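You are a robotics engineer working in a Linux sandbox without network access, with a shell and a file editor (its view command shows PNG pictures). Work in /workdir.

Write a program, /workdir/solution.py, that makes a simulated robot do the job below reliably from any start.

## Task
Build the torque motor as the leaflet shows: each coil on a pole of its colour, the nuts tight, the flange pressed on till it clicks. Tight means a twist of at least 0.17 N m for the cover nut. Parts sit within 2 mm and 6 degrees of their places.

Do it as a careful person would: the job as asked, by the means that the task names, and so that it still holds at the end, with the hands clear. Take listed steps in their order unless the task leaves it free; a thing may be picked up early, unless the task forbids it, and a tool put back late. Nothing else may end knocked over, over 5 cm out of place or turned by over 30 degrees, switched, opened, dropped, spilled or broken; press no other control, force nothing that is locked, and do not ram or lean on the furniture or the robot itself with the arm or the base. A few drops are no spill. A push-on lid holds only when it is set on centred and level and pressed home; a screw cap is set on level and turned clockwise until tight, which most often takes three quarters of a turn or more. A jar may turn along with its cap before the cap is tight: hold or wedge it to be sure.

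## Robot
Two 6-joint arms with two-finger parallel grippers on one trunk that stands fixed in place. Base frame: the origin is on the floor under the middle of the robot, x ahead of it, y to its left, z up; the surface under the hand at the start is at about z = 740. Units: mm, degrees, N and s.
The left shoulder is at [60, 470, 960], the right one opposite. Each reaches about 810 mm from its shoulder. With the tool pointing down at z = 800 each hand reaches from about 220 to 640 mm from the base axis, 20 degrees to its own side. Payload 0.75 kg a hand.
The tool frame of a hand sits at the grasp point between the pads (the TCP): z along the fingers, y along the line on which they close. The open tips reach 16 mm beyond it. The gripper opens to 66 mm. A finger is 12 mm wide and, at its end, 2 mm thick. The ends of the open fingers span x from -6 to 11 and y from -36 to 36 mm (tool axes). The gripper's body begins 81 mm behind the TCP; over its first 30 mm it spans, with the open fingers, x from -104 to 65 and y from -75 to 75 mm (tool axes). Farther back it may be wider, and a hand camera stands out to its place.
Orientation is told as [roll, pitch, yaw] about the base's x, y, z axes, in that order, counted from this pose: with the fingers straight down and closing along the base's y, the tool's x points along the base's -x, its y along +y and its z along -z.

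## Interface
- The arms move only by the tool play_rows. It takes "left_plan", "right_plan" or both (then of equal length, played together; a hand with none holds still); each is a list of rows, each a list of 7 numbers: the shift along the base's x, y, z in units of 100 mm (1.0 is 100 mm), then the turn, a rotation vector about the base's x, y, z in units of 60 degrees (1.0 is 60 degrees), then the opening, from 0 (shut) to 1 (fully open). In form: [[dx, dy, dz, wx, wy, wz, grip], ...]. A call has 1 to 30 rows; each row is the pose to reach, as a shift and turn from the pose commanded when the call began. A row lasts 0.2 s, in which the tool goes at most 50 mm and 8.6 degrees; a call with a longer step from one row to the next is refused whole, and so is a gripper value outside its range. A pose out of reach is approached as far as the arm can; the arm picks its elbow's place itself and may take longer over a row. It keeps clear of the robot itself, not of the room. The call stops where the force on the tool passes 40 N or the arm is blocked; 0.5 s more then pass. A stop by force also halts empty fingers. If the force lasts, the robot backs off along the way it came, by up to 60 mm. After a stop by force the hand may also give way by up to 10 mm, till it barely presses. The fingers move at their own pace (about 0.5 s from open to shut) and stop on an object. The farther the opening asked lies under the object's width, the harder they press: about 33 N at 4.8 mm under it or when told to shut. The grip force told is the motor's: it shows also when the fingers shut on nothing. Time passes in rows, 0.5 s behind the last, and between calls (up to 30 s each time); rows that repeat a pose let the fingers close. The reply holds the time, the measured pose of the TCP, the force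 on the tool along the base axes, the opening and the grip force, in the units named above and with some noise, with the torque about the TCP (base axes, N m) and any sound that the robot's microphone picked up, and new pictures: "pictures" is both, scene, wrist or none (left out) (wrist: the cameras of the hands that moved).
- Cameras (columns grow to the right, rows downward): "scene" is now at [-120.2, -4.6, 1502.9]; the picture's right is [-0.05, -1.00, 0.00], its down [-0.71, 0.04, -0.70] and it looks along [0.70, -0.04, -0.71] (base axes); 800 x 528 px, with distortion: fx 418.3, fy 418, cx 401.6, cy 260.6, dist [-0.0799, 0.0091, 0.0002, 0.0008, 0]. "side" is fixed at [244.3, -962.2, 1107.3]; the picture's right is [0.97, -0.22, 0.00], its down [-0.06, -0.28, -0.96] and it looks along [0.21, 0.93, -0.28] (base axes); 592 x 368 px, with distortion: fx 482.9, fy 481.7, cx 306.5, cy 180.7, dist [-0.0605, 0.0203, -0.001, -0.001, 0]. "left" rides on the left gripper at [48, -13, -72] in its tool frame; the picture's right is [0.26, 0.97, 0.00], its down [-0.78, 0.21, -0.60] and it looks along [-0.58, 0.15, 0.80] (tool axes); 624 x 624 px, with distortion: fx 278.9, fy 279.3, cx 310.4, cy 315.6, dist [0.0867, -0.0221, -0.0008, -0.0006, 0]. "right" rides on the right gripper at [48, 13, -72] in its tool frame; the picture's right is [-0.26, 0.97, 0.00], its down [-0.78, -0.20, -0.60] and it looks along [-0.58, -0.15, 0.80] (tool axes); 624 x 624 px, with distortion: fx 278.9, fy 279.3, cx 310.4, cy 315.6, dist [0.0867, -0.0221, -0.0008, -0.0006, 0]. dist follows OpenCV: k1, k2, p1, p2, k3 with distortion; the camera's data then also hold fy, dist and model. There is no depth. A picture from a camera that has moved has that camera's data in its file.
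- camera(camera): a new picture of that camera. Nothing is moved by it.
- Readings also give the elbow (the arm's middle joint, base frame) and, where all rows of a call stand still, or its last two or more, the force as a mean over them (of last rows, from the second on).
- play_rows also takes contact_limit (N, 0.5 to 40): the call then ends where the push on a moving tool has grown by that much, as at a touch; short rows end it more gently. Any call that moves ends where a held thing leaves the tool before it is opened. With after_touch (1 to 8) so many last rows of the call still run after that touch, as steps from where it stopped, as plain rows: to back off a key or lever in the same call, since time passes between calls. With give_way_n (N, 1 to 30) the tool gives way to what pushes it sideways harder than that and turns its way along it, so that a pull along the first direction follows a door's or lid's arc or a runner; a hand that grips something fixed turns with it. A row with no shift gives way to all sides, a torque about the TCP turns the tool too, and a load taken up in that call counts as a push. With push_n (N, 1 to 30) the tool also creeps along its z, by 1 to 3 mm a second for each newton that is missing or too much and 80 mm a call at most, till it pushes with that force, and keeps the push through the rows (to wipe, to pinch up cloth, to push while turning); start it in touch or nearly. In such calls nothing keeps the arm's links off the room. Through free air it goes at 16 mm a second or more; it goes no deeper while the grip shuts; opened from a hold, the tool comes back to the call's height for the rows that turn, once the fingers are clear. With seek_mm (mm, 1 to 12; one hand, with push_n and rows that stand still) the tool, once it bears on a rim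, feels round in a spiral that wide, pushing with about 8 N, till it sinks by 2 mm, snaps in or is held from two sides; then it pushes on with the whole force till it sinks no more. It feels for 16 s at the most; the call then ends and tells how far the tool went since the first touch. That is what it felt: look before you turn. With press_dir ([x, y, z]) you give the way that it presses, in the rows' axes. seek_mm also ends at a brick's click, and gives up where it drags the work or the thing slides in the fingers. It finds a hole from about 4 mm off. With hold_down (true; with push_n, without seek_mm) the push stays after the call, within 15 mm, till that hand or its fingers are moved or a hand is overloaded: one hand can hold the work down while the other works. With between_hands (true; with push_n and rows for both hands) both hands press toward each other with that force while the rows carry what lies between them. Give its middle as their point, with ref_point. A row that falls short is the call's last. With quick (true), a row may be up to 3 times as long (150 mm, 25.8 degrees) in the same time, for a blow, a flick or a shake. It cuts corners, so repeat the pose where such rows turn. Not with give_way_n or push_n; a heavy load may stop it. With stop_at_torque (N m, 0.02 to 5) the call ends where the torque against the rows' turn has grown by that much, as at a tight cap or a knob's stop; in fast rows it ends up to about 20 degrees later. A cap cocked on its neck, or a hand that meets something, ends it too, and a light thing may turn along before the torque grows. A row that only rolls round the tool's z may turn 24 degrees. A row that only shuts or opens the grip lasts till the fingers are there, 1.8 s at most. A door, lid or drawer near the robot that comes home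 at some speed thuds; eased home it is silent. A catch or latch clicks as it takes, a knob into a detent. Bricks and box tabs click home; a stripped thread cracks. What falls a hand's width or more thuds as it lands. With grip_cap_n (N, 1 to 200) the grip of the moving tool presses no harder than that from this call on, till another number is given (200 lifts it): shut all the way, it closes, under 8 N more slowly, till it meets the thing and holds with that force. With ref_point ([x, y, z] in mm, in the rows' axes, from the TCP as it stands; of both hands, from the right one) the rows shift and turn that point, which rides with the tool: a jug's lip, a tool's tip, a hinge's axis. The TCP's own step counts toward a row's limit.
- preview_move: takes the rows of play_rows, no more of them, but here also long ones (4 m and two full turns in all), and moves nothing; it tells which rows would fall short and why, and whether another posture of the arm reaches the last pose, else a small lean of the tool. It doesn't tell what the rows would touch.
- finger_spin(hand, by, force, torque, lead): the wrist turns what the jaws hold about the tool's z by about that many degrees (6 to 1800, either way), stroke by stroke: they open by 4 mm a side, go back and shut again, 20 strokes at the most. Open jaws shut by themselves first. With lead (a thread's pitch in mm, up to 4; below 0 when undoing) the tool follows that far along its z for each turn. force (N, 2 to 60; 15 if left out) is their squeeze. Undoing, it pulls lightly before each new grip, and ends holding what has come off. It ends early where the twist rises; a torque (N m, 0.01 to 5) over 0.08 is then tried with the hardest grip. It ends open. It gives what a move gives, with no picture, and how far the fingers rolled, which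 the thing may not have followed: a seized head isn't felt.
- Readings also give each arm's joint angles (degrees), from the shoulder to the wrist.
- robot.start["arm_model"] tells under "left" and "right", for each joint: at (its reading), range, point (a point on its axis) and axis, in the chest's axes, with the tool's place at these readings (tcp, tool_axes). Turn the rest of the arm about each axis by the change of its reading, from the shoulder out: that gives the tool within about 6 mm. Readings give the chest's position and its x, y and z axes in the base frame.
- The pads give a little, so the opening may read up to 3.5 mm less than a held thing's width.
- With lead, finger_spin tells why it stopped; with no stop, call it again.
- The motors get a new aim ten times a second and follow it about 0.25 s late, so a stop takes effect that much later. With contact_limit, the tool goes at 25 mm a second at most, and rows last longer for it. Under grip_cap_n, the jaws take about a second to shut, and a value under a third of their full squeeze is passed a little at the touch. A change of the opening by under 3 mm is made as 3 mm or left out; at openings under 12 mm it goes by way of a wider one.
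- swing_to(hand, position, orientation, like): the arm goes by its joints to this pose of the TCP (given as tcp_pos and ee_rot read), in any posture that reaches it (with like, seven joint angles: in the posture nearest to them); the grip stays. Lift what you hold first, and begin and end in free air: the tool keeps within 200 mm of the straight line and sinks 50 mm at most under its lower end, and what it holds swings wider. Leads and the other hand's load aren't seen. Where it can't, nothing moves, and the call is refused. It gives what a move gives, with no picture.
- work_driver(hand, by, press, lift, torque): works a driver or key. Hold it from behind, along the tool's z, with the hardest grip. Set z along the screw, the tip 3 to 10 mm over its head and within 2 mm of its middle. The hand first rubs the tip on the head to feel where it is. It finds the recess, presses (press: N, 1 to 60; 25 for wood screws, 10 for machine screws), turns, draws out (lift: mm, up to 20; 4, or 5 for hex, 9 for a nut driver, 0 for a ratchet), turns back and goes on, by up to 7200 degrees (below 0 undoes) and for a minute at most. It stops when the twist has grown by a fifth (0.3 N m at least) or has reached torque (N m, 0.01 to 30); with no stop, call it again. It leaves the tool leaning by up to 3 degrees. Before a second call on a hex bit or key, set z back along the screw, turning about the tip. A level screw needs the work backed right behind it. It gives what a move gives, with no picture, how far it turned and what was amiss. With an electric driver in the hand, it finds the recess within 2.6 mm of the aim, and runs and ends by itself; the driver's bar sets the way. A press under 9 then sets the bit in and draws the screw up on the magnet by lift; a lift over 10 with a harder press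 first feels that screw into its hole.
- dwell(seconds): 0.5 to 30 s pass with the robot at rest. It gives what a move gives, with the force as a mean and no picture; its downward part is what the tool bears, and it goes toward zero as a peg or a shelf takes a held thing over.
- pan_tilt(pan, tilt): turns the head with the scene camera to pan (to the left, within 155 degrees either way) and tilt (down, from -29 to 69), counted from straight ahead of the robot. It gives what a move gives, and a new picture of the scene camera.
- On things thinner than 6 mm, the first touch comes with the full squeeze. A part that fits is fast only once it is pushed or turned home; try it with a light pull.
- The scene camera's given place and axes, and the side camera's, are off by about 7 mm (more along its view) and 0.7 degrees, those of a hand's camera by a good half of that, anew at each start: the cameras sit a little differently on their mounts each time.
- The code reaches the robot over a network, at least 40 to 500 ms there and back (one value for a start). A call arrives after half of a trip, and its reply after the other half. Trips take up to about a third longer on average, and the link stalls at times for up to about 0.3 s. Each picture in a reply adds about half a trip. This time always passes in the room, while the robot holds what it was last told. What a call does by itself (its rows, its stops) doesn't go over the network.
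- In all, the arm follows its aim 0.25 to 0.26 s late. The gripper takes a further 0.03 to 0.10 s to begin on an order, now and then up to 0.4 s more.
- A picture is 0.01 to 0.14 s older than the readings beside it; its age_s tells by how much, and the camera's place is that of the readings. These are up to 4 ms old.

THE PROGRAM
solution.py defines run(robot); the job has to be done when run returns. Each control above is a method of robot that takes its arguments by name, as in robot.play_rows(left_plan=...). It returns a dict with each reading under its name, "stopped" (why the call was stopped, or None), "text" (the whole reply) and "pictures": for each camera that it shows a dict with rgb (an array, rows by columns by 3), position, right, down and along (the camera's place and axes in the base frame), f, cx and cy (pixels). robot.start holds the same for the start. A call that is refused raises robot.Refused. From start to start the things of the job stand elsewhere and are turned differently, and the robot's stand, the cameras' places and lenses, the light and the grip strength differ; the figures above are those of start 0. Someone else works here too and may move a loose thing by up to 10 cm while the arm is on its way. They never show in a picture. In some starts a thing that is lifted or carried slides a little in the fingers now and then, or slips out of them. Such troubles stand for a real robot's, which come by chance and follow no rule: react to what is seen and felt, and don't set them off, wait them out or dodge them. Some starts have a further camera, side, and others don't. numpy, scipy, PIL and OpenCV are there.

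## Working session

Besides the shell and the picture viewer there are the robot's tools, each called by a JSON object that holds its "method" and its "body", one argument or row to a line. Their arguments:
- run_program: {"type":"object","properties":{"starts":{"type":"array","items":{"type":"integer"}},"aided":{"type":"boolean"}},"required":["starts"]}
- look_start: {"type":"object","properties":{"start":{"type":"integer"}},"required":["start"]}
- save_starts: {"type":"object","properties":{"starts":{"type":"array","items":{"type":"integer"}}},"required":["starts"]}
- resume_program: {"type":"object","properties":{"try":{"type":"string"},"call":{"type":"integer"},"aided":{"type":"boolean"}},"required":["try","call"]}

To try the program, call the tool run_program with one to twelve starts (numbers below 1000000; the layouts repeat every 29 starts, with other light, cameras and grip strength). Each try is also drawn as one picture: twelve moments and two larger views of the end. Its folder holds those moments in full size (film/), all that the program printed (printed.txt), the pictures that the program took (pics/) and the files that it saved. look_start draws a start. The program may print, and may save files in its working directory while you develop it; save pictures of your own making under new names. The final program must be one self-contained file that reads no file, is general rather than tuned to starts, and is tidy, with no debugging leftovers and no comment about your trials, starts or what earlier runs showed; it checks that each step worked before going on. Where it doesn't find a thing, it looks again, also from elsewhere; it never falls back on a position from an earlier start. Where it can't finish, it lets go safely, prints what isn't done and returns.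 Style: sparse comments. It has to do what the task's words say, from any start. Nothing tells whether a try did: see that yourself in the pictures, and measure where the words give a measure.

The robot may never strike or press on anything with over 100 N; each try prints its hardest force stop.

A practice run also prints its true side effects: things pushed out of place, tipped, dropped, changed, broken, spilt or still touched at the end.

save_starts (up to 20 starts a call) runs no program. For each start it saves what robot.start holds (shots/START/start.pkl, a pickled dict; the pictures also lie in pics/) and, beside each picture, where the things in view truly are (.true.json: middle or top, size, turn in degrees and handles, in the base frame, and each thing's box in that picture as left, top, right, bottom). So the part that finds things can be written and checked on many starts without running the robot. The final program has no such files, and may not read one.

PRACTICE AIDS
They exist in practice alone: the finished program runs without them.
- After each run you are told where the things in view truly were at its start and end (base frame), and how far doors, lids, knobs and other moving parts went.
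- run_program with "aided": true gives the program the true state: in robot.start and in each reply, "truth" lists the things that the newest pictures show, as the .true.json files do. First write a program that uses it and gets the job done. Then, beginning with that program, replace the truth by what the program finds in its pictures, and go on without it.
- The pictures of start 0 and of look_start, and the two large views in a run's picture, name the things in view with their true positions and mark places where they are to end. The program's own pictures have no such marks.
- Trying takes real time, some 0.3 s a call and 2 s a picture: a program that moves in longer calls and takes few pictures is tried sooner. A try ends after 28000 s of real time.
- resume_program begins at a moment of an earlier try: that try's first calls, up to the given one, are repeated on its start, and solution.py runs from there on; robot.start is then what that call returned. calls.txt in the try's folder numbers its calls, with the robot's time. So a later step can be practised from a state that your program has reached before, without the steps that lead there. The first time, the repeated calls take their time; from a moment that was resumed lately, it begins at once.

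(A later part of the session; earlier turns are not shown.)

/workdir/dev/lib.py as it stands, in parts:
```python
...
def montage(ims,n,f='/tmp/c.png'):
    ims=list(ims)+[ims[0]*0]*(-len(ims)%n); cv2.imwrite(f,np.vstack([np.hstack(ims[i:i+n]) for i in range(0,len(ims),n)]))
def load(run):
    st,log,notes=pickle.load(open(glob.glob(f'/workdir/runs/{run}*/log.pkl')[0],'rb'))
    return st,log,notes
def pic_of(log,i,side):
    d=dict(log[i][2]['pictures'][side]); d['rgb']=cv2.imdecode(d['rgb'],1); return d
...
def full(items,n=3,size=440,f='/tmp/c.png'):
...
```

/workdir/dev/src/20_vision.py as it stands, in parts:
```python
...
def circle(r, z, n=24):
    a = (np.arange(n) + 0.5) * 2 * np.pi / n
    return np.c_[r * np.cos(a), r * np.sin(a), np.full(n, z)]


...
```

```bash
cd /workdir && cat dev/src/60_work.py
```

```text
# ---------------------------------------------------------------- finding things

FLOOR = TABLE + 135


class Bench:
    """The two hands and what they know of the motor and the loose parts."""

    def __init__(self, robot):
        self.link = Link(robot)
        self.hands = self.link.arms = [Hand(self.link, side) for side in ('left', 'right')]
        self.calibration = Calibration(self.hands)
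        self.motor = Motor(self.calibration)
        self.loose, self.table_edge = [], None
        self.busy = None

    def lookout(self, hand, y=470):
        hand.travel(np.array([330, y * np.sign(hand.shoulder[1]), TABLE + 230]), attitude(0, rad(12)), FLOOR, opening=FULL_OPEN)

    def use(self, hand):
        if self.busy not in (None, hand):
            self.lookout(self.busy)
        self.busy = hand

    def nearest_hand(self, place):
        return min(self.hands, key=lambda hand: norm(hand.shoulder - place))

    def view(self, hand, target, distance, swing=0.0, least=0.0):
        """A picture of a place from about `distance`, or None if this hand can't get there."""
        for lean in LEANS[LEANS >= least]:
            R = attitude(hand.outward(target) + swing, lean)
            P = target - R @ [-20, 0, distance]
            if P[2] > TABLE + 120 and 230 < hand.stretch(P, R) < 585 and hand.inverse(P, R) is not None:
                self.use(hand)
                hand.travel(P, R, FLOOR, opening=FULL_OPEN)
                return hand.look()
        return None

    def observe(self, picture, middle, reach):
        for part in scan(picture, middle, reach):
            known = any(other.kind is part.kind and norm(other.t - part.t) < 14 for other in self.loose)
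            near = norm((part.t - self.nearest_hand(part.t).shoulder)[:2]) < 780
            if near and not known and norm(part.t - self.motor.t) > 75 + part.kind.radius:
                self.loose = [other for other in self.loose if not overlap(part, other)] + [part]

    def spot_motor(self):
        for pan, tilt in ((0, 45), (-20, 50), (20, 50)):
            picture = Picture(self.link.call('pan_tilt', pan=pan, tilt=tilt)['pictures']['scene'])
            fit = self.motor.find(picture, [520, 0], 380, cell=2.5)
            if fit:
                return fit.t
        raise Trouble('the stator was not found')

    def study_motor(self, hand, near):
        """Looks at the stator from several sides, which also calibrates the arm."""
        seen = 0
        for distance, swing, least in ((170, 0, 0), (130, 0.9, 0), (130, -0.9, 0), (130, 0, 0.45), (200, 0.4, 0.2)):
            picture = self.view(hand, on_table(near) + 30 * UP, distance, swing, least)
            fit = picture and self.motor.find(picture, near, 110)
            if fit:
                self.motor.note(picture, fit, 15 if seen else 45)
                self.motor.read_colours(picture, fit)
                near, seen = self.motor.t, seen + 1
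        if seen < 2:
            raise Trouble(f'the {hand.side} hand did not see the stator')

    def prepare(self):
        for hand in self.hands:
            self.lookout(hand)
            hand.look()
            hand.measure_mount(self.link.reading['pictures'][hand.side])
        near = self.spot_motor()
        hands = sorted(self.hands, key=lambda hand: norm(hand.shoulder - near))
        for hand in hands:
            self.study_motor(hand, near)
            near = self.motor.t
        if any(len(self.motor.free_seats(kind)) != 2 for kind in COILS):
            raise Trouble('the colours of the poles were not made out')
        for hand, y in itertools.product(hands[::-1], (60, 260, 470)):
            self.use(hand)
            self.lookout(hand, y)
            self.observe(hand.look(), hand.P + [140, 0, 0], 300)
        things = [part.t + circle(part.kind.radius, 0) for part in self.loose] + [self.motor.t + circle(82, 0)]
        self.table_edge = cv2.convexHull(np.vstack(things)[:, :2].astype(np.float32))[:, 0]

    def of_kind(self, kind):
        return [part for part in self.loose if part.kind is kind]

    def look_for(self, kind, places):
        """Looks at these places in turn until one more part of this kind turns up."""
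        had = len(self.of_kind(kind))
        for place, swing in places:
            picture = self.view(self.nearest_hand(place), on_table(place), 220, swing)
            if picture:
                self.observe(picture, place, 250)
            if len(self.of_kind(kind)) > had:
                return

    def hunt(self, kind):
        places = [on_table(xy) for y in (200, 0, 400, -200, -400, 580) for xy in ((570, y), (380, y))]
        self.look_for(kind, [(place, swing) for swing in (0.0, 0.8) for place in places])
        if not self.of_kind(kind):
            raise Trouble(f'no {kind.name} was found')

    def sight_motor(self, picture, kind, foot):
        """The motor's fit in a picture in which a part with its foot at `foot` hides some of it."""
        own = (foot - self.motor.t) @ turn(UP * self.motor.yaw)
        fit = self.motor.sight(picture, [s for s in kind.solids(own, 1) if s[2] < 80])
        if fit.support < 0.3:
            raise Trouble('the motor is not where it was')
        return fit

    def measure(self, picture, kind, foot):
        """The fit of a part that should sit on the motor with its foot at `foot`; its `off` tells how far it is from there."""
        motor = self.sight_motor(picture, kind, self.motor.at(foot))
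        masks = [(x - foot[0], y - foot[1], r, z0 - foot[2], z1 - foot[2]) for x, y, r, z0, z1 in self.motor.shape(but=foot).masks]
        shape = Shape(kind.shape.solids, kind.shape.circles, kind.shape.spacing, kind.shape.masks + masks)
        t, shifts = motor.t + motor.R @ foot, grid([0], [0], np.arange(-7, 26, 0.5))
        t = t + shifts[search(picture, shape, motor.R, t, shifts).argmax()]
        fit = Fit(picture, shape, motor.R, t, [0.5, 0.5, 2, 1.5, 1.5, 0.01], reaches=(3, 2, 2))
        fit.off, fit.tilt, fit.motor = (fit.t - motor.t) @ motor.R - foot, slant(motor.R.T @ fit.R[:, 2]), motor
        return fit


# ---------------------------------------------------------------- sliding a part on

class Insertion:
    """Slides the held part down onto its seat, as one picture shows the two, feeling for the hole where it stalls."""

    def __init__(self, move, motor):
        hand = self.hand = move.hand
        self.kind, self.axes, self.origin = hand.kind, motor.R, motor.t + motor.R @ move.seat
        self.R, self.aside, self.bottom = move.give, np.zeros(3), hand.kind.seat + hand.kind.slide
        if self.kind is COVER:
            self.R = turn(UP * wrap(bearing_of(motor.R[:, 0]) - bearing_of((hand.R @ hand.held[0])[:, 0]), rad(120))) @ hand.R

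    def place(self):
        return (self.hand.foot() - self.origin) @ self.axes

    def height(self):
        return self.place()[2]

    def pose(self, height):
        return self.hand.carrying(self.origin + self.axes @ (self.aside + UP * height), self.R)

    def press(self, depth, **move):
        self.hand.nudge(self.hand.held[1], depth, **move)

    def hover(self, gate, shift=CENTRE):
        """Lines the part up so that the shoulder alone takes it through the gate; the other joints then add no error."""
        hand = self.hand
        arc = hand.jacobian(hand.held[1])[:3, 1]
        P, R = self.pose(gate)
        hand.settle(P + shift + 2.5 * arc / arc[2], R, hand.held[1], spin=0.6 if self.kind is COVER else 3, along=arc)

    def feel(self, gate, depth):
        """Drags the part over the rim in a zigzag, outward only, as the arm would press harder on its way in."""
        out = polar(1, self.hand.outward(self.origin))
        self.hover(gate, -2.2 * out)
        self.press(self.height() - gate + 3)
        for k, ahead in enumerate(np.linspace(-2.2, 2.6, 10)):
            if self.height() < gate - 2.5:
                break
            P, R = self.pose(self.height())
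            side = (-1) ** k * np.cross(UP, out)
            shift = self.origin + self.axes @ self.aside + ahead * out + 3.2 * side - self.hand.foot()
            spin = rotvec(R @ self.hand.R.T)[2] + rad(1.5) * (1, -1, 0)[k % 3] if self.kind is COVER else 0
            self.press(depth, shift=side * (shift @ side) + out * max(shift @ out, 0), spin=spin)

    def move_to(self, height, speed):
        with suppress(Overload):
            self.hand.go(*self.pose(height), speed=speed, learn=False)

    def enter(self, gate):
        if self.height() > gate + 10:
            self.move_to(gate + 4, 6)
        self.hover(gate)
        for depth in (4, 7):
            if self.height() > gate - 2.5:
                self.press(self.height() - gate + depth)
        for depth in (4, 7):
            if self.height() > gate - 2.5:
                self.feel(gate, depth)
        return self.height() < gate - 2.5

    def sink(self):
        """Lowers the part as far as it goes readily; one that binds comes free when it is let go."""
        stalls, out = 0, polar(1, self.hand.outward(self.origin))
        while self.height() > self.bottom + 1.2 and stalls < (2 if self.kind.slide else 4):
            before = self.height()
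            self.aside = self.place() * FLAT * (0.3 if self.kind is ROTOR else 0.7)
            if before > self.bottom + 3:
                self.move_to(max(before - 7, self.bottom + 0.5), 4)
            if before - self.height() < 1:
                stalls += 1
                self.press(2 + 2 * stalls, shift=(stalls > 1) * (-1) ** stalls * (2.5 * np.cross(UP, out) + 0.5 * out))

    def run(self):
        if all(self.enter(gate) for gate in self.kind.gates):
            self.sink()
            return True
        self.move_to(self.kind.gates[0] + 9, 8)
        return False


# ---------------------------------------------------------------- the work

STEPS = [(COILS[0], 2), (COILS[1], 2), (COILS[2], 2), (BEARING, 1), (ROTOR, 1), (COVER, 1), (NUT, 3), (FLANGE, 1)]
NUT_OPENING = NUT.width + 10


class Work(Bench):

    def approach(self, move):
        """Brings the hand over the part and measures it; returns the picture and the fit, or None if it is gone."""
        hand, part, kind = move.hand, move.part, move.part.kind
        self.use(hand)
        hand.travel(*gripping(part.t + UP * (kind.height + 25), move.take), FLOOR, opening=FULL_OPEN)
        picture = hand.look()
        fit = locate(picture, kind, part.t, 16)
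        if not looks_like(picture, kind, fit, 0.45) or abs(fit.t[2] - TABLE) > 7:
            self.loose.remove(part)
            self.look_for(kind, [(part.t, 0.0), (part.t, 0.8)])
            return None
        part.t = on_table(fit.t)
        if kind is COVER:
            fit.R = cover_yaw(picture, fit)
            part.yaw = bearing_of(fit.R[:, 0])
        self.observe(picture, part.t, 110)
        return picture, fit

    def pick(self, move, picture, fit):
        hand, kind = move.hand, move.part.kind
        above, there = (gripping(fit.t + UP * z, move.take) for z in (kind.height + 12, kind.grip))
        hand.go(*above, opening=min(kind.width + 12, FULL_OPEN))
        hand.settle(*above, GRIP_POINT, side=1.5, height=4, tilt=1.5, tries=6)
        hand.go(*there, speed=8)
        if hand.settle(*there, GRIP_POINT, side=1.0, height=1.2, tilt=1.0, tries=8) > 3:
            raise Trouble(f'the fingers did not get around the {kind.name}')
        hand.play([], 0)
        if abs(hand.opening - kind.width + 1) > 3.5:
            raise Trouble(f'the fingers missed the {kind.name}')
        t = (fit.t - hand.P) @ hand.R
        hand.kind, hand.held, hand.load = kind, (hand.R.T @ (fit.R if kind is COVER else EYE), t - [0, t[1], 0]), kind.weight
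        hand.origin = move.part.t, move.take
        self.loose.remove(move.part)
        hand.lift(25)
        self.calibration.add(picture, fit, False)
        self.calibration.solve()

    def put_down(self, hand, spot, R):
        hand.travel(*hand.carrying(spot + 18 * UP, R), FLOOR)
        with suppress(Trouble):
            hand.measure_held(hand.look())
        if not hand.holds():
            raise Trouble(f'the {hand.kind.name} is lost')
        hand.go(*hand.carrying(spot + 6 * UP, R), speed=8)
        hand.go(*hand.carrying(spot, R), speed=6, learn=False)
        hand.nudge(hand.held[1], 5)
        self.loose.append(Part(hand.kind, on_table(hand.foot()), bearing_of((hand.R @ hand.held[0])[:, 0])))
        hand.let_go()
        hand.lift(35)

    def take(self, move, relay):
        """Picks the part up if it still lies as planned, and sets it down if that is the plan; returns the move made."""
        seen = self.approach(move)
        better = seen and Planner(self, move.part.kind).best([move.part], relay)
        if seen and (better.hand is not move.hand or norm(rotvec(better.take @ move.take.T)) > rad(15)):
            seen = self.approach(better)
        if seen is None:
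            return None
        self.pick(better, *seen)
        if better.spot is not None:
            self.put_down(better.hand, better.spot, better.give)
        return better

    def fetch(self, kind):
        """Ends with a part of this kind in the hand that can bring it to its seat."""
        relay = 'if easier'
        for _ in range(8):
            if not self.of_kind(kind):
                self.hunt(kind)
            move = self.take(Planner(self, kind).best(self.of_kind(kind), relay), relay)
            if move and move.spot is None:
                return move
            relay = 'never' if move else relay
        raise Trouble(f'the {kind.name} could not be taken')

    def clear_the_way(self):
        """Moves the parts that the cover and the nuts would put out of reach."""
        to_come = COVER.solids(self.motor.at(COVER.seat * UP))
        to_come += [solid for stud in STUDS for solid in NUT.solids(self.motor.at(stud + NUT_TIGHT * UP))]
        for _ in range(6):
            for part in self.of_kind(NUT) + self.of_kind(FLANGE):
                if Planner(self, part.kind, to_come).ease(part) > Planner(self, part.kind).ease(part) + 8:
                    self.take(Planner(self, part.kind).best([part], 'always'), 'always')
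                    break
            else:
                return

    def insert(self, move):
        hand, kind = move.hand, move.part.kind

        def sight():
            picture = hand.look()
            hand.measure_held(picture)
            return self.sight_motor(picture, kind, hand.foot())

        top = max(solid[4] for solid in self.motor.solids()) - TABLE
        hand.travel(*hand.carrying(self.motor.at(move.seat + UP * (top + 16)), move.give), FLOOR)
        insertion = Insertion(move, sight())
        hand.go(*insertion.pose(kind.gates[0] + 8), speed=12)
        for _ in range(3):
            if Insertion(move, sight()).run():
                hand.let_go()
                hand.lift(30)
                return
        raise Trouble(f'the {kind.name} did not go on')

    def press_down(self, hand, kind, fit, pushes):
        """Presses on a part with both fingertips, harder and harder, until it clicks."""
        clicks, R = self.link.clicks, attitude(heading_of(hand.R), rad(slant(-hand.R[:, 2])))
        tip = np.array([3 if slant(-R[:, 2]) < 4 else 7.5, 0, 16.5])
        top = fit.t + kind.top[1] * UP
        hand.go(top + 8 * UP - R @ tip, R, opening=2 * kind.top[0])
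        hand.settle(top + 4 * UP - R @ tip, R, tip, side=1, height=2, tries=6)
        q = hand.line([(top - R @ tip, R)], 25)[-1]
        with suppress(Overload):
            for push in pushes:
                if self.link.clicks == clicks:
                    hand.play([hand.order(q, SHOULDER, push)] * 2)
                    trace('press', push, hand.P + hand.R @ tip - top, self.link.reading[hand.side + '_force'], self.link.clicks)
        hand.lift(30)
        hand.play([], FULL_OPEN)

    def inspect(self, hand, kind, foot):
        """The fit of a part on or over its seat, seen from where the hand is or else from above; None if it isn't there."""
        for swing in (None, 0.0, 0.6):
            picture = hand.look() if swing is None else self.view(hand, self.motor.at(foot + kind.grip * UP), 90, swing)
            fit = picture and self.measure(picture, kind, foot)
            if fit and looks_like(picture, kind, fit, 0.5):
                self.motor.note(picture, fit.motor, 2.5)
                return fit
        return None

    def fit(self, kind):
        move = self.fetch(kind)
        hand, foot = move.hand, move.seat + kind.seat * UP
        try:
            self.insert(move)
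        except Trouble:
            self.recover()
        for push in (6, 12, 18, None):
            fit = self.inspect(hand, kind, foot)
            if fit is None:
                raise Trouble(f'the {kind.name} is not on its seat')
            if fit.off[2] < (3 if kind in (NUT, FLANGE) else 1.7) and fit.tilt < 5:
                self.motor.fitted.append((kind, foot + fit.off * FLAT * (kind is ROTOR)))
                return
            if push:
                hand.travel(*gripping(fit.t + UP * (kind.height + 25), move.give), FLOOR)
                self.press_down(hand, kind, fit, (push / 2, push))
        raise Trouble(f'the {kind.name} does not go down')

    def tighten(self, foot):
        """Screws the nut down stroke by stroke, the last ones short, since a slipping grip walks off the nut."""
        hand, lean, headings = widest_stroke(self.hands, self.motor.at(foot * FLAT + UP * (NUT_TIGHT + NUT.grip)),
                                             self.motor.solids(but=foot))
        middle, half = headings.mean(), np.ptp(headings) / 2
        self.use(hand)
        hand.travel(*gripping(self.motor.at(foot + UP * 40), attitude(middle, lean)), FLOOR, opening=FULL_OPEN)
        point = self.measure(hand.look(), NUT, foot).t + NUT.grip * UP

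        def pose(swing):
            return gripping(point, attitude(middle + swing, lean))

        def swing_to(swing, **options):
            now = wrap(heading_of(hand.R) - middle)
            poses = [pose(s) for s in np.linspace(now, swing, 2 + int(abs(swing - now) / rad(7.5)))[1:]]
            with suppress(Overload):
                hand.follow(hand.line(poses, 25), learn=False, **options)

        hand.go(pose(0)[0] + 15 * UP, pose(0)[1], opening=NUT_OPENING)
        hand.go(*pose(0), speed=8)
        tight, rolled = 0, 0.0
        for stroke in range(160):
            last = foot[2] < NUT_TIGHT + 0.3 + 2 * half / (2 * np.pi)
            reach = min(half, rad(22)) if last else half
            swing_to(reach, opening=NUT_OPENING)
            if stroke % 3 == 0:
                picture = hand.look()
                near = point - NUT.grip * UP
                fit = refine(picture, NUT.shape, near, grid(*[span(4, 1)] * 3))
                trace('  nut', fit.t - near, round(fit.support, 2)); show(fit, 'nut')
                if fit.support < 0.5:
                    raise Trouble('the nut is not between the fingers')
                point = fit.t + NUT.grip * UP
            hand.settle(*pose(reach), GRIP_POINT, side=1.5, height=2, tilt=2, spin=6, tries=4)
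            start = wrap(heading_of(hand.R) - middle)
            try:
                swing_to(-reach, opening=0, **{'stop_at_torque': 0.22} if last else {})
                felt = -hand.torque @ hand.R[:, 2] > 0.1 + 0.15 * np.cos(lean)
            except Stopped as stop:
                felt = 'torque' in str(stop)
            turned = (start - wrap(heading_of(hand.R) - middle)) / (2 * np.pi)
            rolled += turned
            trace('rolled', round(rolled * 360), (hand.P + hand.R @ GRIP_POINT - point) @ attitude(heading_of(hand.R)), hand.opening, round(-hand.torque @ hand.R[:, 2], 2), round(hand.torque[2], 2), felt, peek(hand))
            drop = min(turned, foot[2] - NUT_TIGHT)
            foot[2] -= drop
            point = point - drop * UP
            tight += felt and last
            if tight >= 3 or rolled > 8:
                break
        hand.play([], NUT_OPENING)
        hand.lift(30)
        fit = self.inspect(hand, NUT, foot)
        if tight < 3 or fit is None or fit.off[2] > 1.7:
            raise Trouble('a nut did not get tight')

    def press_flange(self, foot):
        hand = self.busy
        if self.link.clicks == self.clicks_before:
            self.press_down(hand, FLANGE, self.inspect(hand, FLANGE, foot), (4, 10, 14, 17, 20, 23, 26, 30))
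        self.inspect(hand, FLANGE, foot)
        if self.link.clicks == self.clicks_before:
            raise Trouble('the flange did not click')

    def recover(self):
        """Gets the hand empty and clear, and looks for what it lost and at the motor."""
        hand = self.busy
        if hand is None:
            return
        if hand.holds():
            with suppress(Trouble):
                hand.lift(30)
                self.put_down(hand, *hand.origin)
        lost, place = hand.kind, hand.P
        hand.let_go()
        hand.lift(40)
        if lost:
            self.look_for(lost, [(place, 0.0), (place, 0.8)])
        if self.table_edge is not None:
            self.calibration.places.append(self.calibration.places[-1].copy())
            self.study_motor(self.nearest_hand(self.motor.t), self.motor.t)

    def insist(self, step, *arguments):
        for attempt in range(4):
            try:
                return step(*arguments)
            except Trouble:
                self.recover()
                if attempt == 3:
                    raise

    def build(self):
        if self.table_edge is None:
            self.insist(self.prepare)
        for kind, count in STEPS:
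            if kind is COVER and not self.motor.has(COVER):
                self.insist(self.clear_the_way)
            self.clicks_before = self.link.clicks
            while self.motor.has(kind) < count:
                self.insist(self.fit, kind)
                if kind in (NUT, FLANGE):
                    self.insist(self.tighten if kind is NUT else self.press_flange, self.motor.fitted[-1][1])
        self.use(None)


def run(robot):
    Work(robot).build()
```

```bash
cd /workdir && cat dev/debug.py dev/lib.py dev/calls.py dev/ins_stats.py
```

```text
# ======== development only
import pickle, time, traceback, os, sys
np.set_printoptions(precision=2,suppress=True,linewidth=200)
LOG=[]; NOTES=[]; OUT=open('out.txt','w'); LINK=[None]; BASE=[0]
def trace(*a):
    l=LINK[0]; print(f"[{BASE[0]+len(LOG)} {l.reading['time_s']:.0f}s]",*a,file=OUT,flush=True)
_call=Link.call
def _logged(self,name,**kw):
    LINK[0]=self; r=_call(self,name,**kw); keep={k:v for k,v in r.items() if k!='text'}
    keep['pictures']={c:dict(p,rgb=cv2.imencode('.jpg',p['rgb'],[cv2.IMWRITE_JPEG_QUALITY,97,cv2.IMWRITE_JPEG_SAMPLING_FACTOR,cv2.IMWRITE_JPEG_SAMPLING_FACTOR_444])[1]) for c,p in r.get('pictures',{}).items()}
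    LOG.append((name,kw,keep,[(a.q.copy(),a.offsets.copy(),a.sag.copy()) for a in self.arms]))
    if r.get('stopped'): trace('STOPPED',r['stopped'][:130])
    extra={k:v for k,v in r.items() if k not in KEYS and k not in('truth','taken','stops so far') and 'mean force' not in k and 'joints allow' not in k and not k.startswith('stopped')}
    if extra: trace('REPLY',extra)
    return r
KEYS={'stopped','text','time_s','pictures','chest position','chest axes','head pan, tilt','arm_model'}|{s+'_'+k for s in('left','right') for k in('tcp_pos','ee_rot','force','ft_torque','opening','grip_force','joint angles','elbow')}
Link.call=_logged
_fit=Fit.__init__
def _fitted(self,picture,shape,R,t,*a,**k):
    _fit(self,picture,shape,R,t,*a,**k); self.picture=picture; self.shape=shape
Fit.__init__=_fitted
def show(fit,tag):
    p=fit.picture; P=placed(p,fit.shape,fit.R,fit.t)[0]; u=p.project(P); u=u[sample(p.free,u)>.99]
    NOTES.append((BASE[0]+len(LOG),tag,getattr(p,'index',None),u.astype(np.float32),fit.R,fit.t,p.R,p.t,fit.support))
def truth(name,near):
    tr=[t for t in LINK[0].reading.get('truth') or [] if t['name']==name]
    if not tr: return ''
    t=min(tr,key=lambda t:norm(np.array(t['centre'][:2])-near[:2])); return t['centre'],t['yaw'],t['tilt']
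def peek(hand):
    if 'truth' not in LINK[0].reading: return ''
    LINK[0].call('camera',camera=hand.side); return truth('cover nut',hand.P)
def wrapfit(owner,name,tag,what):
    f=getattr(owner,name)
    def g(*a,**k):
        r=f(*a,**k); fit=r[1] if isinstance(r,tuple) else r
        if fit is None: trace('  '+tag,'NONE'); return r
        nm=what(a); show(fit,tag+' '+nm); trace(f'  {tag} {nm} t',fit.t,'tilt',deg(rotvec(righting(fit.R[:,2]).T))[:2],f'yaw {deg(bearing_of(fit.R[:,0])):.1f} sup {fit.support:.2f}/{fit.count}',truth(nm,fit.t))
        return r
    setattr(owner,name,g)
wrapfit(Motor,'find','find',lambda a:'motor stator'); wrapfit(Motor,'sight','sight',lambda a:'motor stator'); wrapfit(Work,'approach','locate',lambda a:a[1].part.kind.name); wrapfit(Hand,'measure_held','held',lambda a:a[0].kind.name)
_measure=Bench.measure
def _measured(self,p,kind,foot):
    f=_measure(self,p,kind,foot); show(f,'measure '+kind.name); trace('measured',kind.name,round(foot[2],1),f.off,f'tilt {f.tilt:.1f} sup {f.support:.2f}/{f.count}'); return f
Bench.measure=_measured
def wrapins(name):
    f=getattr(Insertion,name)
    def g(self,*a,**k):
        r=f(self,*a,**k); trace('   ',name,*[round(x,1) for x in a[:1]],self.place(),r if r is not None else ''); return r
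    setattr(Insertion,name,g)
for _n in('hover','press','feel','enter','sink'): wrapins(_n)
_ws=widest_stroke
def widest_stroke(*a):
    r=_ws(*a); trace('stroke',r[0].side,round(deg(r[1])),deg(r[2][[0,-1]])); return r
_look=Hand.look
def _looked(self,*a,**k):
    p=_look(self,*a,**k); p.index=(len(LOG)-1,self.side); return p
Hand.look=_looked
_settle=Arm.settle
def _settled(self,P,R,tip,**k):
    n=len(LOG); ok=_settle(self,P,R,tip,**k); trace(f'  settle {ok:.1f}',len(LOG)-n,self.P+self.R@tip-P-R@tip,deg(rotvec(self.R@R.T))); return ok
Arm.settle=_settled
_best=Planner.best
def _planned(self,*a,**k):
    t=time.process_time(); m=_best(self,*a,**k); trace(f'  plan {self.kind.name} {m.hand.side} lean {slant(-m.take[:,2]):.0f} take {deg(heading_of(m.take)):.0f} give {deg(heading_of(m.give)):.0f} cost {m.cost:.1f}',m.part.t[:2],'seat' if m.spot is None else 'SPOT',m.seat if m.spot is None else m.spot,f'cpu {time.process_time()-t:.1f}'); return m
Planner.best=_planned
_trouble=Trouble.__init__
def _troubled(self,*a):
    _trouble(self,*a)
    if not isinstance(self,Stopped) and LINK[0]: trace('TROUBLE',type(self).__name__,*a)
Trouble.__init__=_troubled
_observe=Bench.observe
def _observed(self,*a,**k):
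    old=list(self.loose); _observe(self,*a,**k); new=[p for p in self.loose if p not in old]; gone=[p for p in old if p not in self.loose]
    if new or gone: trace('  map +',[(p.kind.name,*p.t[:2].round().astype(int).tolist()) for p in new],'-',[p.kind.name for p in gone])
Bench.observe=_observed
ALL=COILS+[BEARING,ROTOR,COVER,NUT,FLANGE]
class _Out(pickle.Pickler):
    def persistent_id(self,o):
        if isinstance(o,Kind): return ('kind',o.name)
        if o is LINK[0].robot: return ('robot',)
        if isinstance(o,type) and globals().get(o.__name__) is o and o.__name__ in('Work','Link','Hand','Motor','Calibration','Part'): return ('class',o.__name__)
def snapshot(w):
    pics=w.link.reading.pop('pictures'); _Out(open(f'snap_{BASE[0]+len(LOG)}.pkl','wb'),2).dump(w); w.link.reading['pictures']=pics
def restore(robot,run,call):
    class _In(pickle.Unpickler):
        def persistent_load(self,p): return robot if p[0]=='robot' else globals()[p[1]] if p[0]=='class' else next(k for k in ALL if k.name==p[1])
    w=_In(open(f'/workdir/runs/{run}/snap_{call}.pkl','rb')).load(); w.link.reading.update(robot.start); LINK[0]=w.link; BASE[0]=call
    return w
_step=Work.fit
def _stepped(self,kind,*a,**k):
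    trace('=====',kind.name); snapshot(self); return _step(self,kind,*a,**k)
Work.fit=_stepped
_run=run
def run(robot):
    t0=time.time(); LINK[0]=Link(robot)
    try: (globals().get('experiment') or _run)(robot)
    except Exception: traceback.print_exc(file=OUT); traceback.print_exc(limit=-2)
    finally:
        import resource
        trace('real time',round(time.time()-t0),'cpu',round(time.process_time()),'MB',resource.getrusage(resource.RUSAGE_SELF).ru_maxrss//1000); pickle.dump((robot.start,LOG,NOTES),open('log.pkl','wb'))
import glob,pickle,sys
for _f in sorted(glob.glob('/workdir/dev/src/*.py')): exec(compile(open(_f).read(),_f,'exec'))
_pi=Picture.__init__
def _pinit(self,d): _pi(self,d); self.rgb=np.asarray(d['rgb'],np.float32)/255
Picture.__init__=_pinit
np.set_printoptions(precision=2,suppress=True,linewidth=200)
def overlay(pic,items,sc=2,col=(255,0,255)):
    im=cv2.resize((pic.rgb[...,::-1]*255).astype(np.uint8),None,fx=sc,fy=sc,interpolation=cv2.INTER_CUBIC)
    for shape,R,t in items:
        u=pic.project(placed(pic,shape,R,t)[0]); u=u[sample(pic.free,u)>.99]
        for x in u: cv2.circle(im,tuple(np.round((x+.5)*sc-.5).astype(int).tolist()),1,col,-1)
    return im
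def cut(pic,im,t,half,size=400):
    sc=im.shape[0]/pic.rgb.shape[0]; u=pic.project(np.array(t,float))*sc; h=half*pic.focal[0]/((t-pic.t)@pic.R[:,2])*sc
    M=np.array([[size/2/h,0,size/2-u[0]*size/2/h],[0,size/2/h,size/2-u[1]*size/2/h]])
    return cv2.warpAffine(im,M,(size,size),flags=cv2.INTER_CUBIC)
def montage(ims,n,f='/tmp/c.png'):
    ims=list(ims)+[ims[0]*0]*(-len(ims)%n); cv2.imwrite(f,np.vstack([np.hstack(ims[i:i+n]) for i in range(0,len(ims),n)]))
def load(run):
    st,log,notes=pickle.load(open(glob.glob(f'/workdir/runs/{run}*/log.pkl')[0],'rb'))
    return st,log,notes
def pic_of(log,i,side):
    d=dict(log[i][2]['pictures'][side]); d['rgb']=cv2.imdecode(d['rgb'],1); return d
def notes_montage(run,sel,n=4,size=380,half=None,f='/tmp/c.png'):
    st,log,notes=load(run); ims=[]
    for i,tag,idx,u,R,t,pR,pt,sup in notes:
        if idx is None or not sel(i,tag): continue
        im=cv2.resize(pic_of(log,*idx)['rgb'][...,::-1],None,fx=3,fy=3,interpolation=cv2.INTER_CUBIC)
        c=(u.min(0)+u.max(0))/2*3 if len(u) else np.array([936,700]); h=(half or max(np.ptp(u,axis=0).max()*.62,40) if len(u) else 300)*3
        M=np.array([[size/2/h,0,size/2-c[0]*size/2/h],[0,size/2/h,size/2-c[1]*size/2/h]]); im=cv2.warpAffine(cv2.GaussianBlur(im,(0,0),max(h/size*.8,.1)),M,(size,size))
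        for x in ((u+.5)*3-.5)@M[:,:2].T+M[:,2]: cv2.circle(im,tuple(np.round(x*16).astype(int).tolist()),12,(255,0,255),-1,cv2.LINE_AA,4)
        cv2.putText(im,f'{i} {tag} {sup:.2f}',(3,14),0,.5,(255,255,255),1); ims.append(im)
    montage(ims,n,f)
ALL=COILS+[BEARING,ROTOR,COVER,NUT,FLANGE]
def snap(run,call):
    calls=[int(f.split('_')[-1][:-4]) for f in glob.glob(f'/workdir/runs/{run}/snap_*.pkl')]; c=max(x for x in calls if x<=call)
    class _In(pickle.Unpickler):
        def persistent_load(self,p): return None if p[0]=='robot' else globals()[p[1]] if p[0]=='class' else next(k for k in ALL if k.name==p[1])
        def find_class(self,m,n): return globals()[n] if m.startswith('<') else super().find_class(m,n)
    return _In(open(f'/workdir/runs/{run}/snap_{c}.pkl','rb')).load()
def picture_of(w,log,note):
    i,tag,idx,u,R,t,pR,pt,sup=note; hand=w.hands[idx[1]=='right']; p=Picture(pic_of(log,*idx)); p.R,p.t=hand.mount
    Fingers(log[idx[0]][2][idx[1]+'_opening']).blank(p); p.R,p.t=pR,pt; return p
def full(items,n=3,size=440,f='/tmp/c.png'):
    ims=[]
    for run,call,tg in items:
        st,log,notes=load(run); ns=[x for x in notes if x[0]==call and tg in x[1]]
        side=[k for k in log[call-1][2]['pictures']][0]
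        im=cv2.resize(pic_of(log,call-1,side)['rgb'][...,::-1],None,fx=2,fy=2)
        for note in ns:
            for x in note[3]: cv2.circle(im,tuple(np.round(x*2+.5).astype(int).tolist()),2,(255,0,255),-1)
        im=cv2.resize(im,(size,size),interpolation=cv2.INTER_AREA); cv2.putText(im,f'{run[4:]} {call} '+' '.join(f'{x[8]:.2f}' for x in ns),(3,14),0,.5,(255,255,255),1); ims.append(im)
    montage(ims,n,f)
exec(open('/workdir/dev/lib.py').read())
st,log,notes=load(sys.argv[1]); side=sys.argv[2]; base=int(sys.argv[5]) if len(sys.argv)>5 else 0
np.set_printoptions(precision=1)
for i in range(int(sys.argv[3])-1-base,int(sys.argv[4])-base):
    name,kw,r,arms=log[i]; rows=kw.get(side+'_plan'); q=deg(arms[side=='right'][0])
    print(i+1+base,name[:5],(len(rows),np.array(rows[-1][:3])*100,round(rows[-1][6],2)) if rows else '','P',np.array(r[side+'_tcp_pos']),'F',np.array(r[side+'_force']).round().astype(int),'q',q,r[side+'_opening'],'STOP' if r.get('stopped') else '',r.get('heard',''))
import re,glob,sys
for f in sorted(glob.glob(f'runs/{sys.argv[1]}*/out.txt')):
    out=[]; cur=None
    for l in open(f):
        m=re.search(r'plan (\w+) (\w+) (\w)\w+ lean (\d+)',l)
        if m: plan=f'{m[2][:3]}{m[3].upper()}{m[4]}'
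        if '=====' in l: n=0
        if re.search(r'\] +press [\d.]+ \[',l): n+=1
        m=re.search(r'enter [\d.]+ \[(.*)\] (\w+)',l)
        if m:
            v=[float(x) for x in m[1].split()]; out.append(f'{plan}:{n}'+('' if m[2]=='True' else 'X')+f'({v[0]:.1f},{v[1]:.1f})'); n=0
        m=re.search(r'sink \[(.*)\] (\w+)',l)
        if m and (n or m[2]!='True'): out[-1]+=f's{n}'+('' if m[2]=='True' else 'X'); n=0
        if 'STOPPED' in l: out.append('!')
    print(f.split('/')[1][4:],*out)
```

```bash
cd /workdir && python - <<'E'
import re
s=open('dev/lib.py').read()
s=s[:s.index('def full(')]+'''def full(items,n=3,size=440,f='/tmp/c.png'):
    ims=[]
    for run,call,tg in items:
        st,log,notes=load(run); ns=[x for x in notes if x[0]==call and tg in x[1]]
        im=cv2.resize(pic_of(log,*ns[0][2])['rgb'][...,::-1],None,fx=2,fy=2)
        for note,col in zip(ns,((255,0,255),(0,255,0),(255,255,0))*3):
            for x in note[3]: cv2.circle(im,tuple(np.round(x*2+.5).astype(int).tolist()),2,col,-1)
        im=cv2.resize(im,(size,size),interpolation=cv2.INTER_AREA); cv2.putText(im,f'{run[4:]} {call} '+' '.join(f'{x[8]:.2f}' for x in ns),(3,14),0,.5,(255,255,255),1); ims.append(im)
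    montage(ims,n,f)
'''
open('dev/lib.py','w').write(s)
E
for s in 2 3 25 15 22 0 9 11 14 19 21 28; do echo "== $s"; awk '/===== magnet rotor/{f=1} /===== motor cover/{f=0} f' runs/023_start$s/out.txt | grep -E "plan|held|sight|TROUBLE" | cut -c1-150 | sed -E 's/ t \[.*(sup [0-9.\/]+).*/ \1/' | head -8; done
```

```text
== 2
[209 350s]   plan magnet rotor left lean 34 take -60 give -40 cost 22.1 [331.21 -94.4 ] seat [0. 0. 0.] cpu 0.3
[211 356s]   plan magnet rotor left lean 34 take -60 give -40 cost 22.2 [331.35 -94.64] seat [0. 0. 0.] cpu 0.3
[219 371s]   held magnet rotor sup 0.61/230
[219 371s]   sight motor stator sup 0.10/123
[219 371s] TROUBLE Trouble the motor is not where it was
[222 378s]   held magnet rotor sup 0.66/232
[240 411s]   sight motor stator sup 0.77/456
[242 415s]   sight motor stator sup 0.87/258
== 3
[243 329s]   plan magnet rotor right lean 0 take 30 give 50 cost 52.5 [ 355.41 -266.7 ] SPOT [424.7 -60.2 740. ] cpu 0.5
[246 338s]   plan magnet rotor right lean 0 take 30 give 50 cost 53.1 [ 355.55 -265.14] SPOT [424.7 -60.2 740. ] cpu 0.5
[256 352s]   held magnet rotor sup 0.85/274
[262 358s]   plan magnet rotor left lean 40 take -60 give -20 cost 30.2 [424.28 -61.02] seat [0. 0. 0.] cpu 0.3
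[265 369s]   plan magnet rotor left lean 40 take -60 give -20 cost 29.3 [424.16 -61.49] seat [0. 0. 0.] cpu 0.3
[273 383s]   held magnet rotor sup 0.58/226
[273 383s]   sight motor stator sup 0.13/63
[273 383s] TROUBLE Trouble the motor is not where it was
== 25
[300 448s]   plan magnet rotor right lean 50 take -10 give 40 cost 52.0 [ 443.35 -265.07] seat [0. 0. 0.] cpu 0.1
[303 460s]   plan magnet rotor right lean 50 take -10 give 40 cost 51.0 [ 440.   -265.75] seat [0. 0. 0.] cpu 0.1
[322 486s] TROUBLE Trouble the magnet rotor does not sit well in the fingers
[326 498s]   held magnet rotor sup 0.41/229
[342 526s]   sight motor stator sup 0.75/471
[344 530s]   sight motor stator sup 0.75/367
[346 533s]   sight motor stator sup 0.71/374
[346 533s] TROUBLE Trouble the magnet rotor is not on its seat
== 15
[278 448s]   plan magnet rotor right lean 50 take -10 give 50 cost 39.0 [ 410.85 -268.73] seat [0. 0. 0.] cpu 0.1
[280 455s]   plan magnet rotor right lean 50 take -10 give 50 cost 39.0 [ 409.03 -269.2 ] seat [0. 0. 0.] cpu 0.1
[288 472s]   held magnet rotor sup 0.62/269
[288 472s]   sight motor stator sup 0.58/193
[290 474s]   held magnet rotor sup 0.65/269
[290 474s]   sight motor stator sup 0.66/187
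[342 530s]   sight motor stator sup 0.83/53
== 22
[438 577s]   plan magnet rotor right lean 50 take 70 give 40 cost 48.7 [ 424.86 -206.16] seat [0. 0. 0.] cpu 0.1
[440 583s]   plan magnet rotor right lean 50 take 0 give 40 cost 48.7 [ 419.09 -207.87] seat [0. 0. 0.] cpu 0.1
[452 610s]   held magnet rotor sup 0.47/284
[452 610s]   sight motor stator sup 0.60/30
[454 612s]   held magnet rotor sup 0.46/284
[454 612s]   sight motor stator sup 0.40/25
[488 642s]   sight motor stator sup 0.55/69
== 0
[256 392s]   plan magnet rotor right lean 8 take 40 give 40 cost 11.7 [ 333.36 -275.79] seat [0. 0. 0.] cpu 0.3
[259 403s]   plan magnet rotor right lean 8 take 40 give 40 cost 10.7 [ 333.28 -273.66] seat [0. 0. 0.] cpu 0.2
[269 418s]   held magnet rotor sup 0.81/277
[269 418s]   sight motor stator sup 0.79/94
[271 421s]   held magnet rotor sup 0.85/277
[271 421s]   sight motor stator sup 0.77/106
[285 436s]   sight motor stator sup 0.79/140
[285 436s]   plan output flange right lean 40 take 30 give 30 cost 28.7 [631.68 -90.25] SPOT [311.86 -56.83 740.  ] cpu 1.7
== 9
[357 593s]   plan magnet rotor right lean 28 take 60 give 30 cost 19.7 [ 314.65 -258.7 ] seat [0. 0. 0.] cpu 0.1
[359 600s]   plan magnet rotor right lean 28 take 60 give 30 cost 19.7 [ 315.82 -256.84] seat [0. 0. 0.] cpu 0.1
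[369 616s]   held magnet rotor sup 0.72/242
[369 616s]   sight motor stator sup 0.70/151
[371 618s]   held magnet rotor sup 0.71/242
[371 618s]   sight motor stator sup 0.72/170
[400 647s]   sight motor stator sup 0.81/121
== 11
[285 440s]   plan magnet rotor right lean 50 take -20 give 30 cost 28.9 [ 394.75 -325.51] seat [0. 0. 0.] cpu 0.2
[288 453s]   plan magnet rotor right lean 50 take -20 give 30 cost 27.9 [ 393.39 -324.2 ] seat [0. 0. 0.] cpu 0.2
[301 472s]   held magnet rotor sup 0.66/275
[301 472s]   sight motor stator sup 0.60/287
[303 474s]   held magnet rotor sup 0.69/275
[303 474s]   sight motor stator sup 0.56/275
[348 522s]   sight motor stator sup 0.64/53
== 14
[244 370s]   plan magnet rotor right lean 45 take 90 give 50 cost 44.2 [ 304.18 -263.79] seat [0. 0. 0.] cpu 0.1
[247 382s]   plan magnet rotor right lean 45 take 90 give 50 cost 43.2 [ 303.55 -260.33] seat [0. 0. 0.] cpu 0.1
[255 396s]   held magnet rotor sup 0.60/260
[255 396s]   sight motor stator sup 0.66/50
[257 398s]   held magnet rotor sup 0.58/260
[257 398s]   sight motor stator sup 0.69/77
[295 437s]   sight motor stator sup 0.82/78
== 19
[291 476s]   plan magnet rotor right lean 0 take 10 give 40 cost 5.5 [ 353.47 -406.05] seat [0. 0. 0.] cpu 0.2
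[293 481s]   plan magnet rotor right lean 0 take 10 give 40 cost 5.5 [ 354.51 -402.78] seat [0. 0. 0.] cpu 0.2
[301 494s]   held magnet rotor sup 0.88/273
[301 494s]   sight motor stator sup 0.88/80
[303 496s]   held magnet rotor sup 0.86/273
[303 496s]   sight motor stator sup 0.96/97
[320 513s]   sight motor stator sup 0.93/184
== 21
[197 282s]   plan magnet rotor right lean 16 take 40 give 60 cost 50.3 [ 388.6  -232.25] SPOT [379.1   70.24 740.  ] cpu 0.8
[200 292s]   plan magnet rotor right lean 16 take 40 give 60 cost 50.9 [ 386.76 -229.13] SPOT [379.1   70.24 740.  ] cpu 0.8
[206 304s]   held magnet rotor sup 0.70/222
[212 310s]   plan magnet rotor left lean 34 take -70 give -40 cost 23.3 [379.44  71.25] seat [0. 0. 0.] cpu 0.3
[215 320s]   plan magnet rotor left lean 34 take -70 give -40 cost 22.3 [379.7   70.31] seat [0. 0. 0.] cpu 0.2
[222 332s]   held magnet rotor sup 0.70/245
[222 332s]   sight motor stator sup 0.65/105
[224 334s]   held magnet rotor sup 0.71/245
== 28
[270 433s]   plan magnet rotor right lean 34 take 0 give 50 cost 22.9 [ 322.15 -297.85] seat [0. 0. 0.] cpu 0.2
[273 444s]   plan magnet rotor right lean 34 take 0 give 50 cost 21.9 [ 321.38 -297.77] seat [0. 0. 0.] cpu 0.2
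[283 460s]   held magnet rotor sup 0.72/249
[283 460s]   sight motor stator sup 0.56/191
[285 462s]   held magnet rotor sup 0.72/250
[285 462s]   sight motor stator sup 0.56/194
[322 500s]   sight motor stator sup 0.72/114
[322 500s]   plan cover nut right lean 45 take 60 give 30 cost 39.0 [582.4    1.07] SPOT [336.65  -4.32 740.  ] cpu 4.0
```

```bash
cd /workdir && cat > /tmp/a.py <<'E'
exec(open('/workdir/dev/lib.py').read())
full([('023_start2/',219,''),('023_start3/',273,''),('023_start25/',326,''),('023_start22/',454,''),('023_start21/',222,''),('023_start11/',301,'')],n=3,size=520)
E
sed -i 's#glob.glob(f./workdir/runs/{run}\*/log.pkl.)#glob.glob(f"/workdir/runs/{run}log.pkl" if run.endswith("/") else f"/workdir/runs/{run}*/log.pkl")#' dev/lib.py; rm -f /tmp/c.png; python /tmp/a.py && ls -la /tmp/c.png
```

```text
-rw-r--r-- 1 agent agent 2047727 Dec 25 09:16 /tmp/c.png
```

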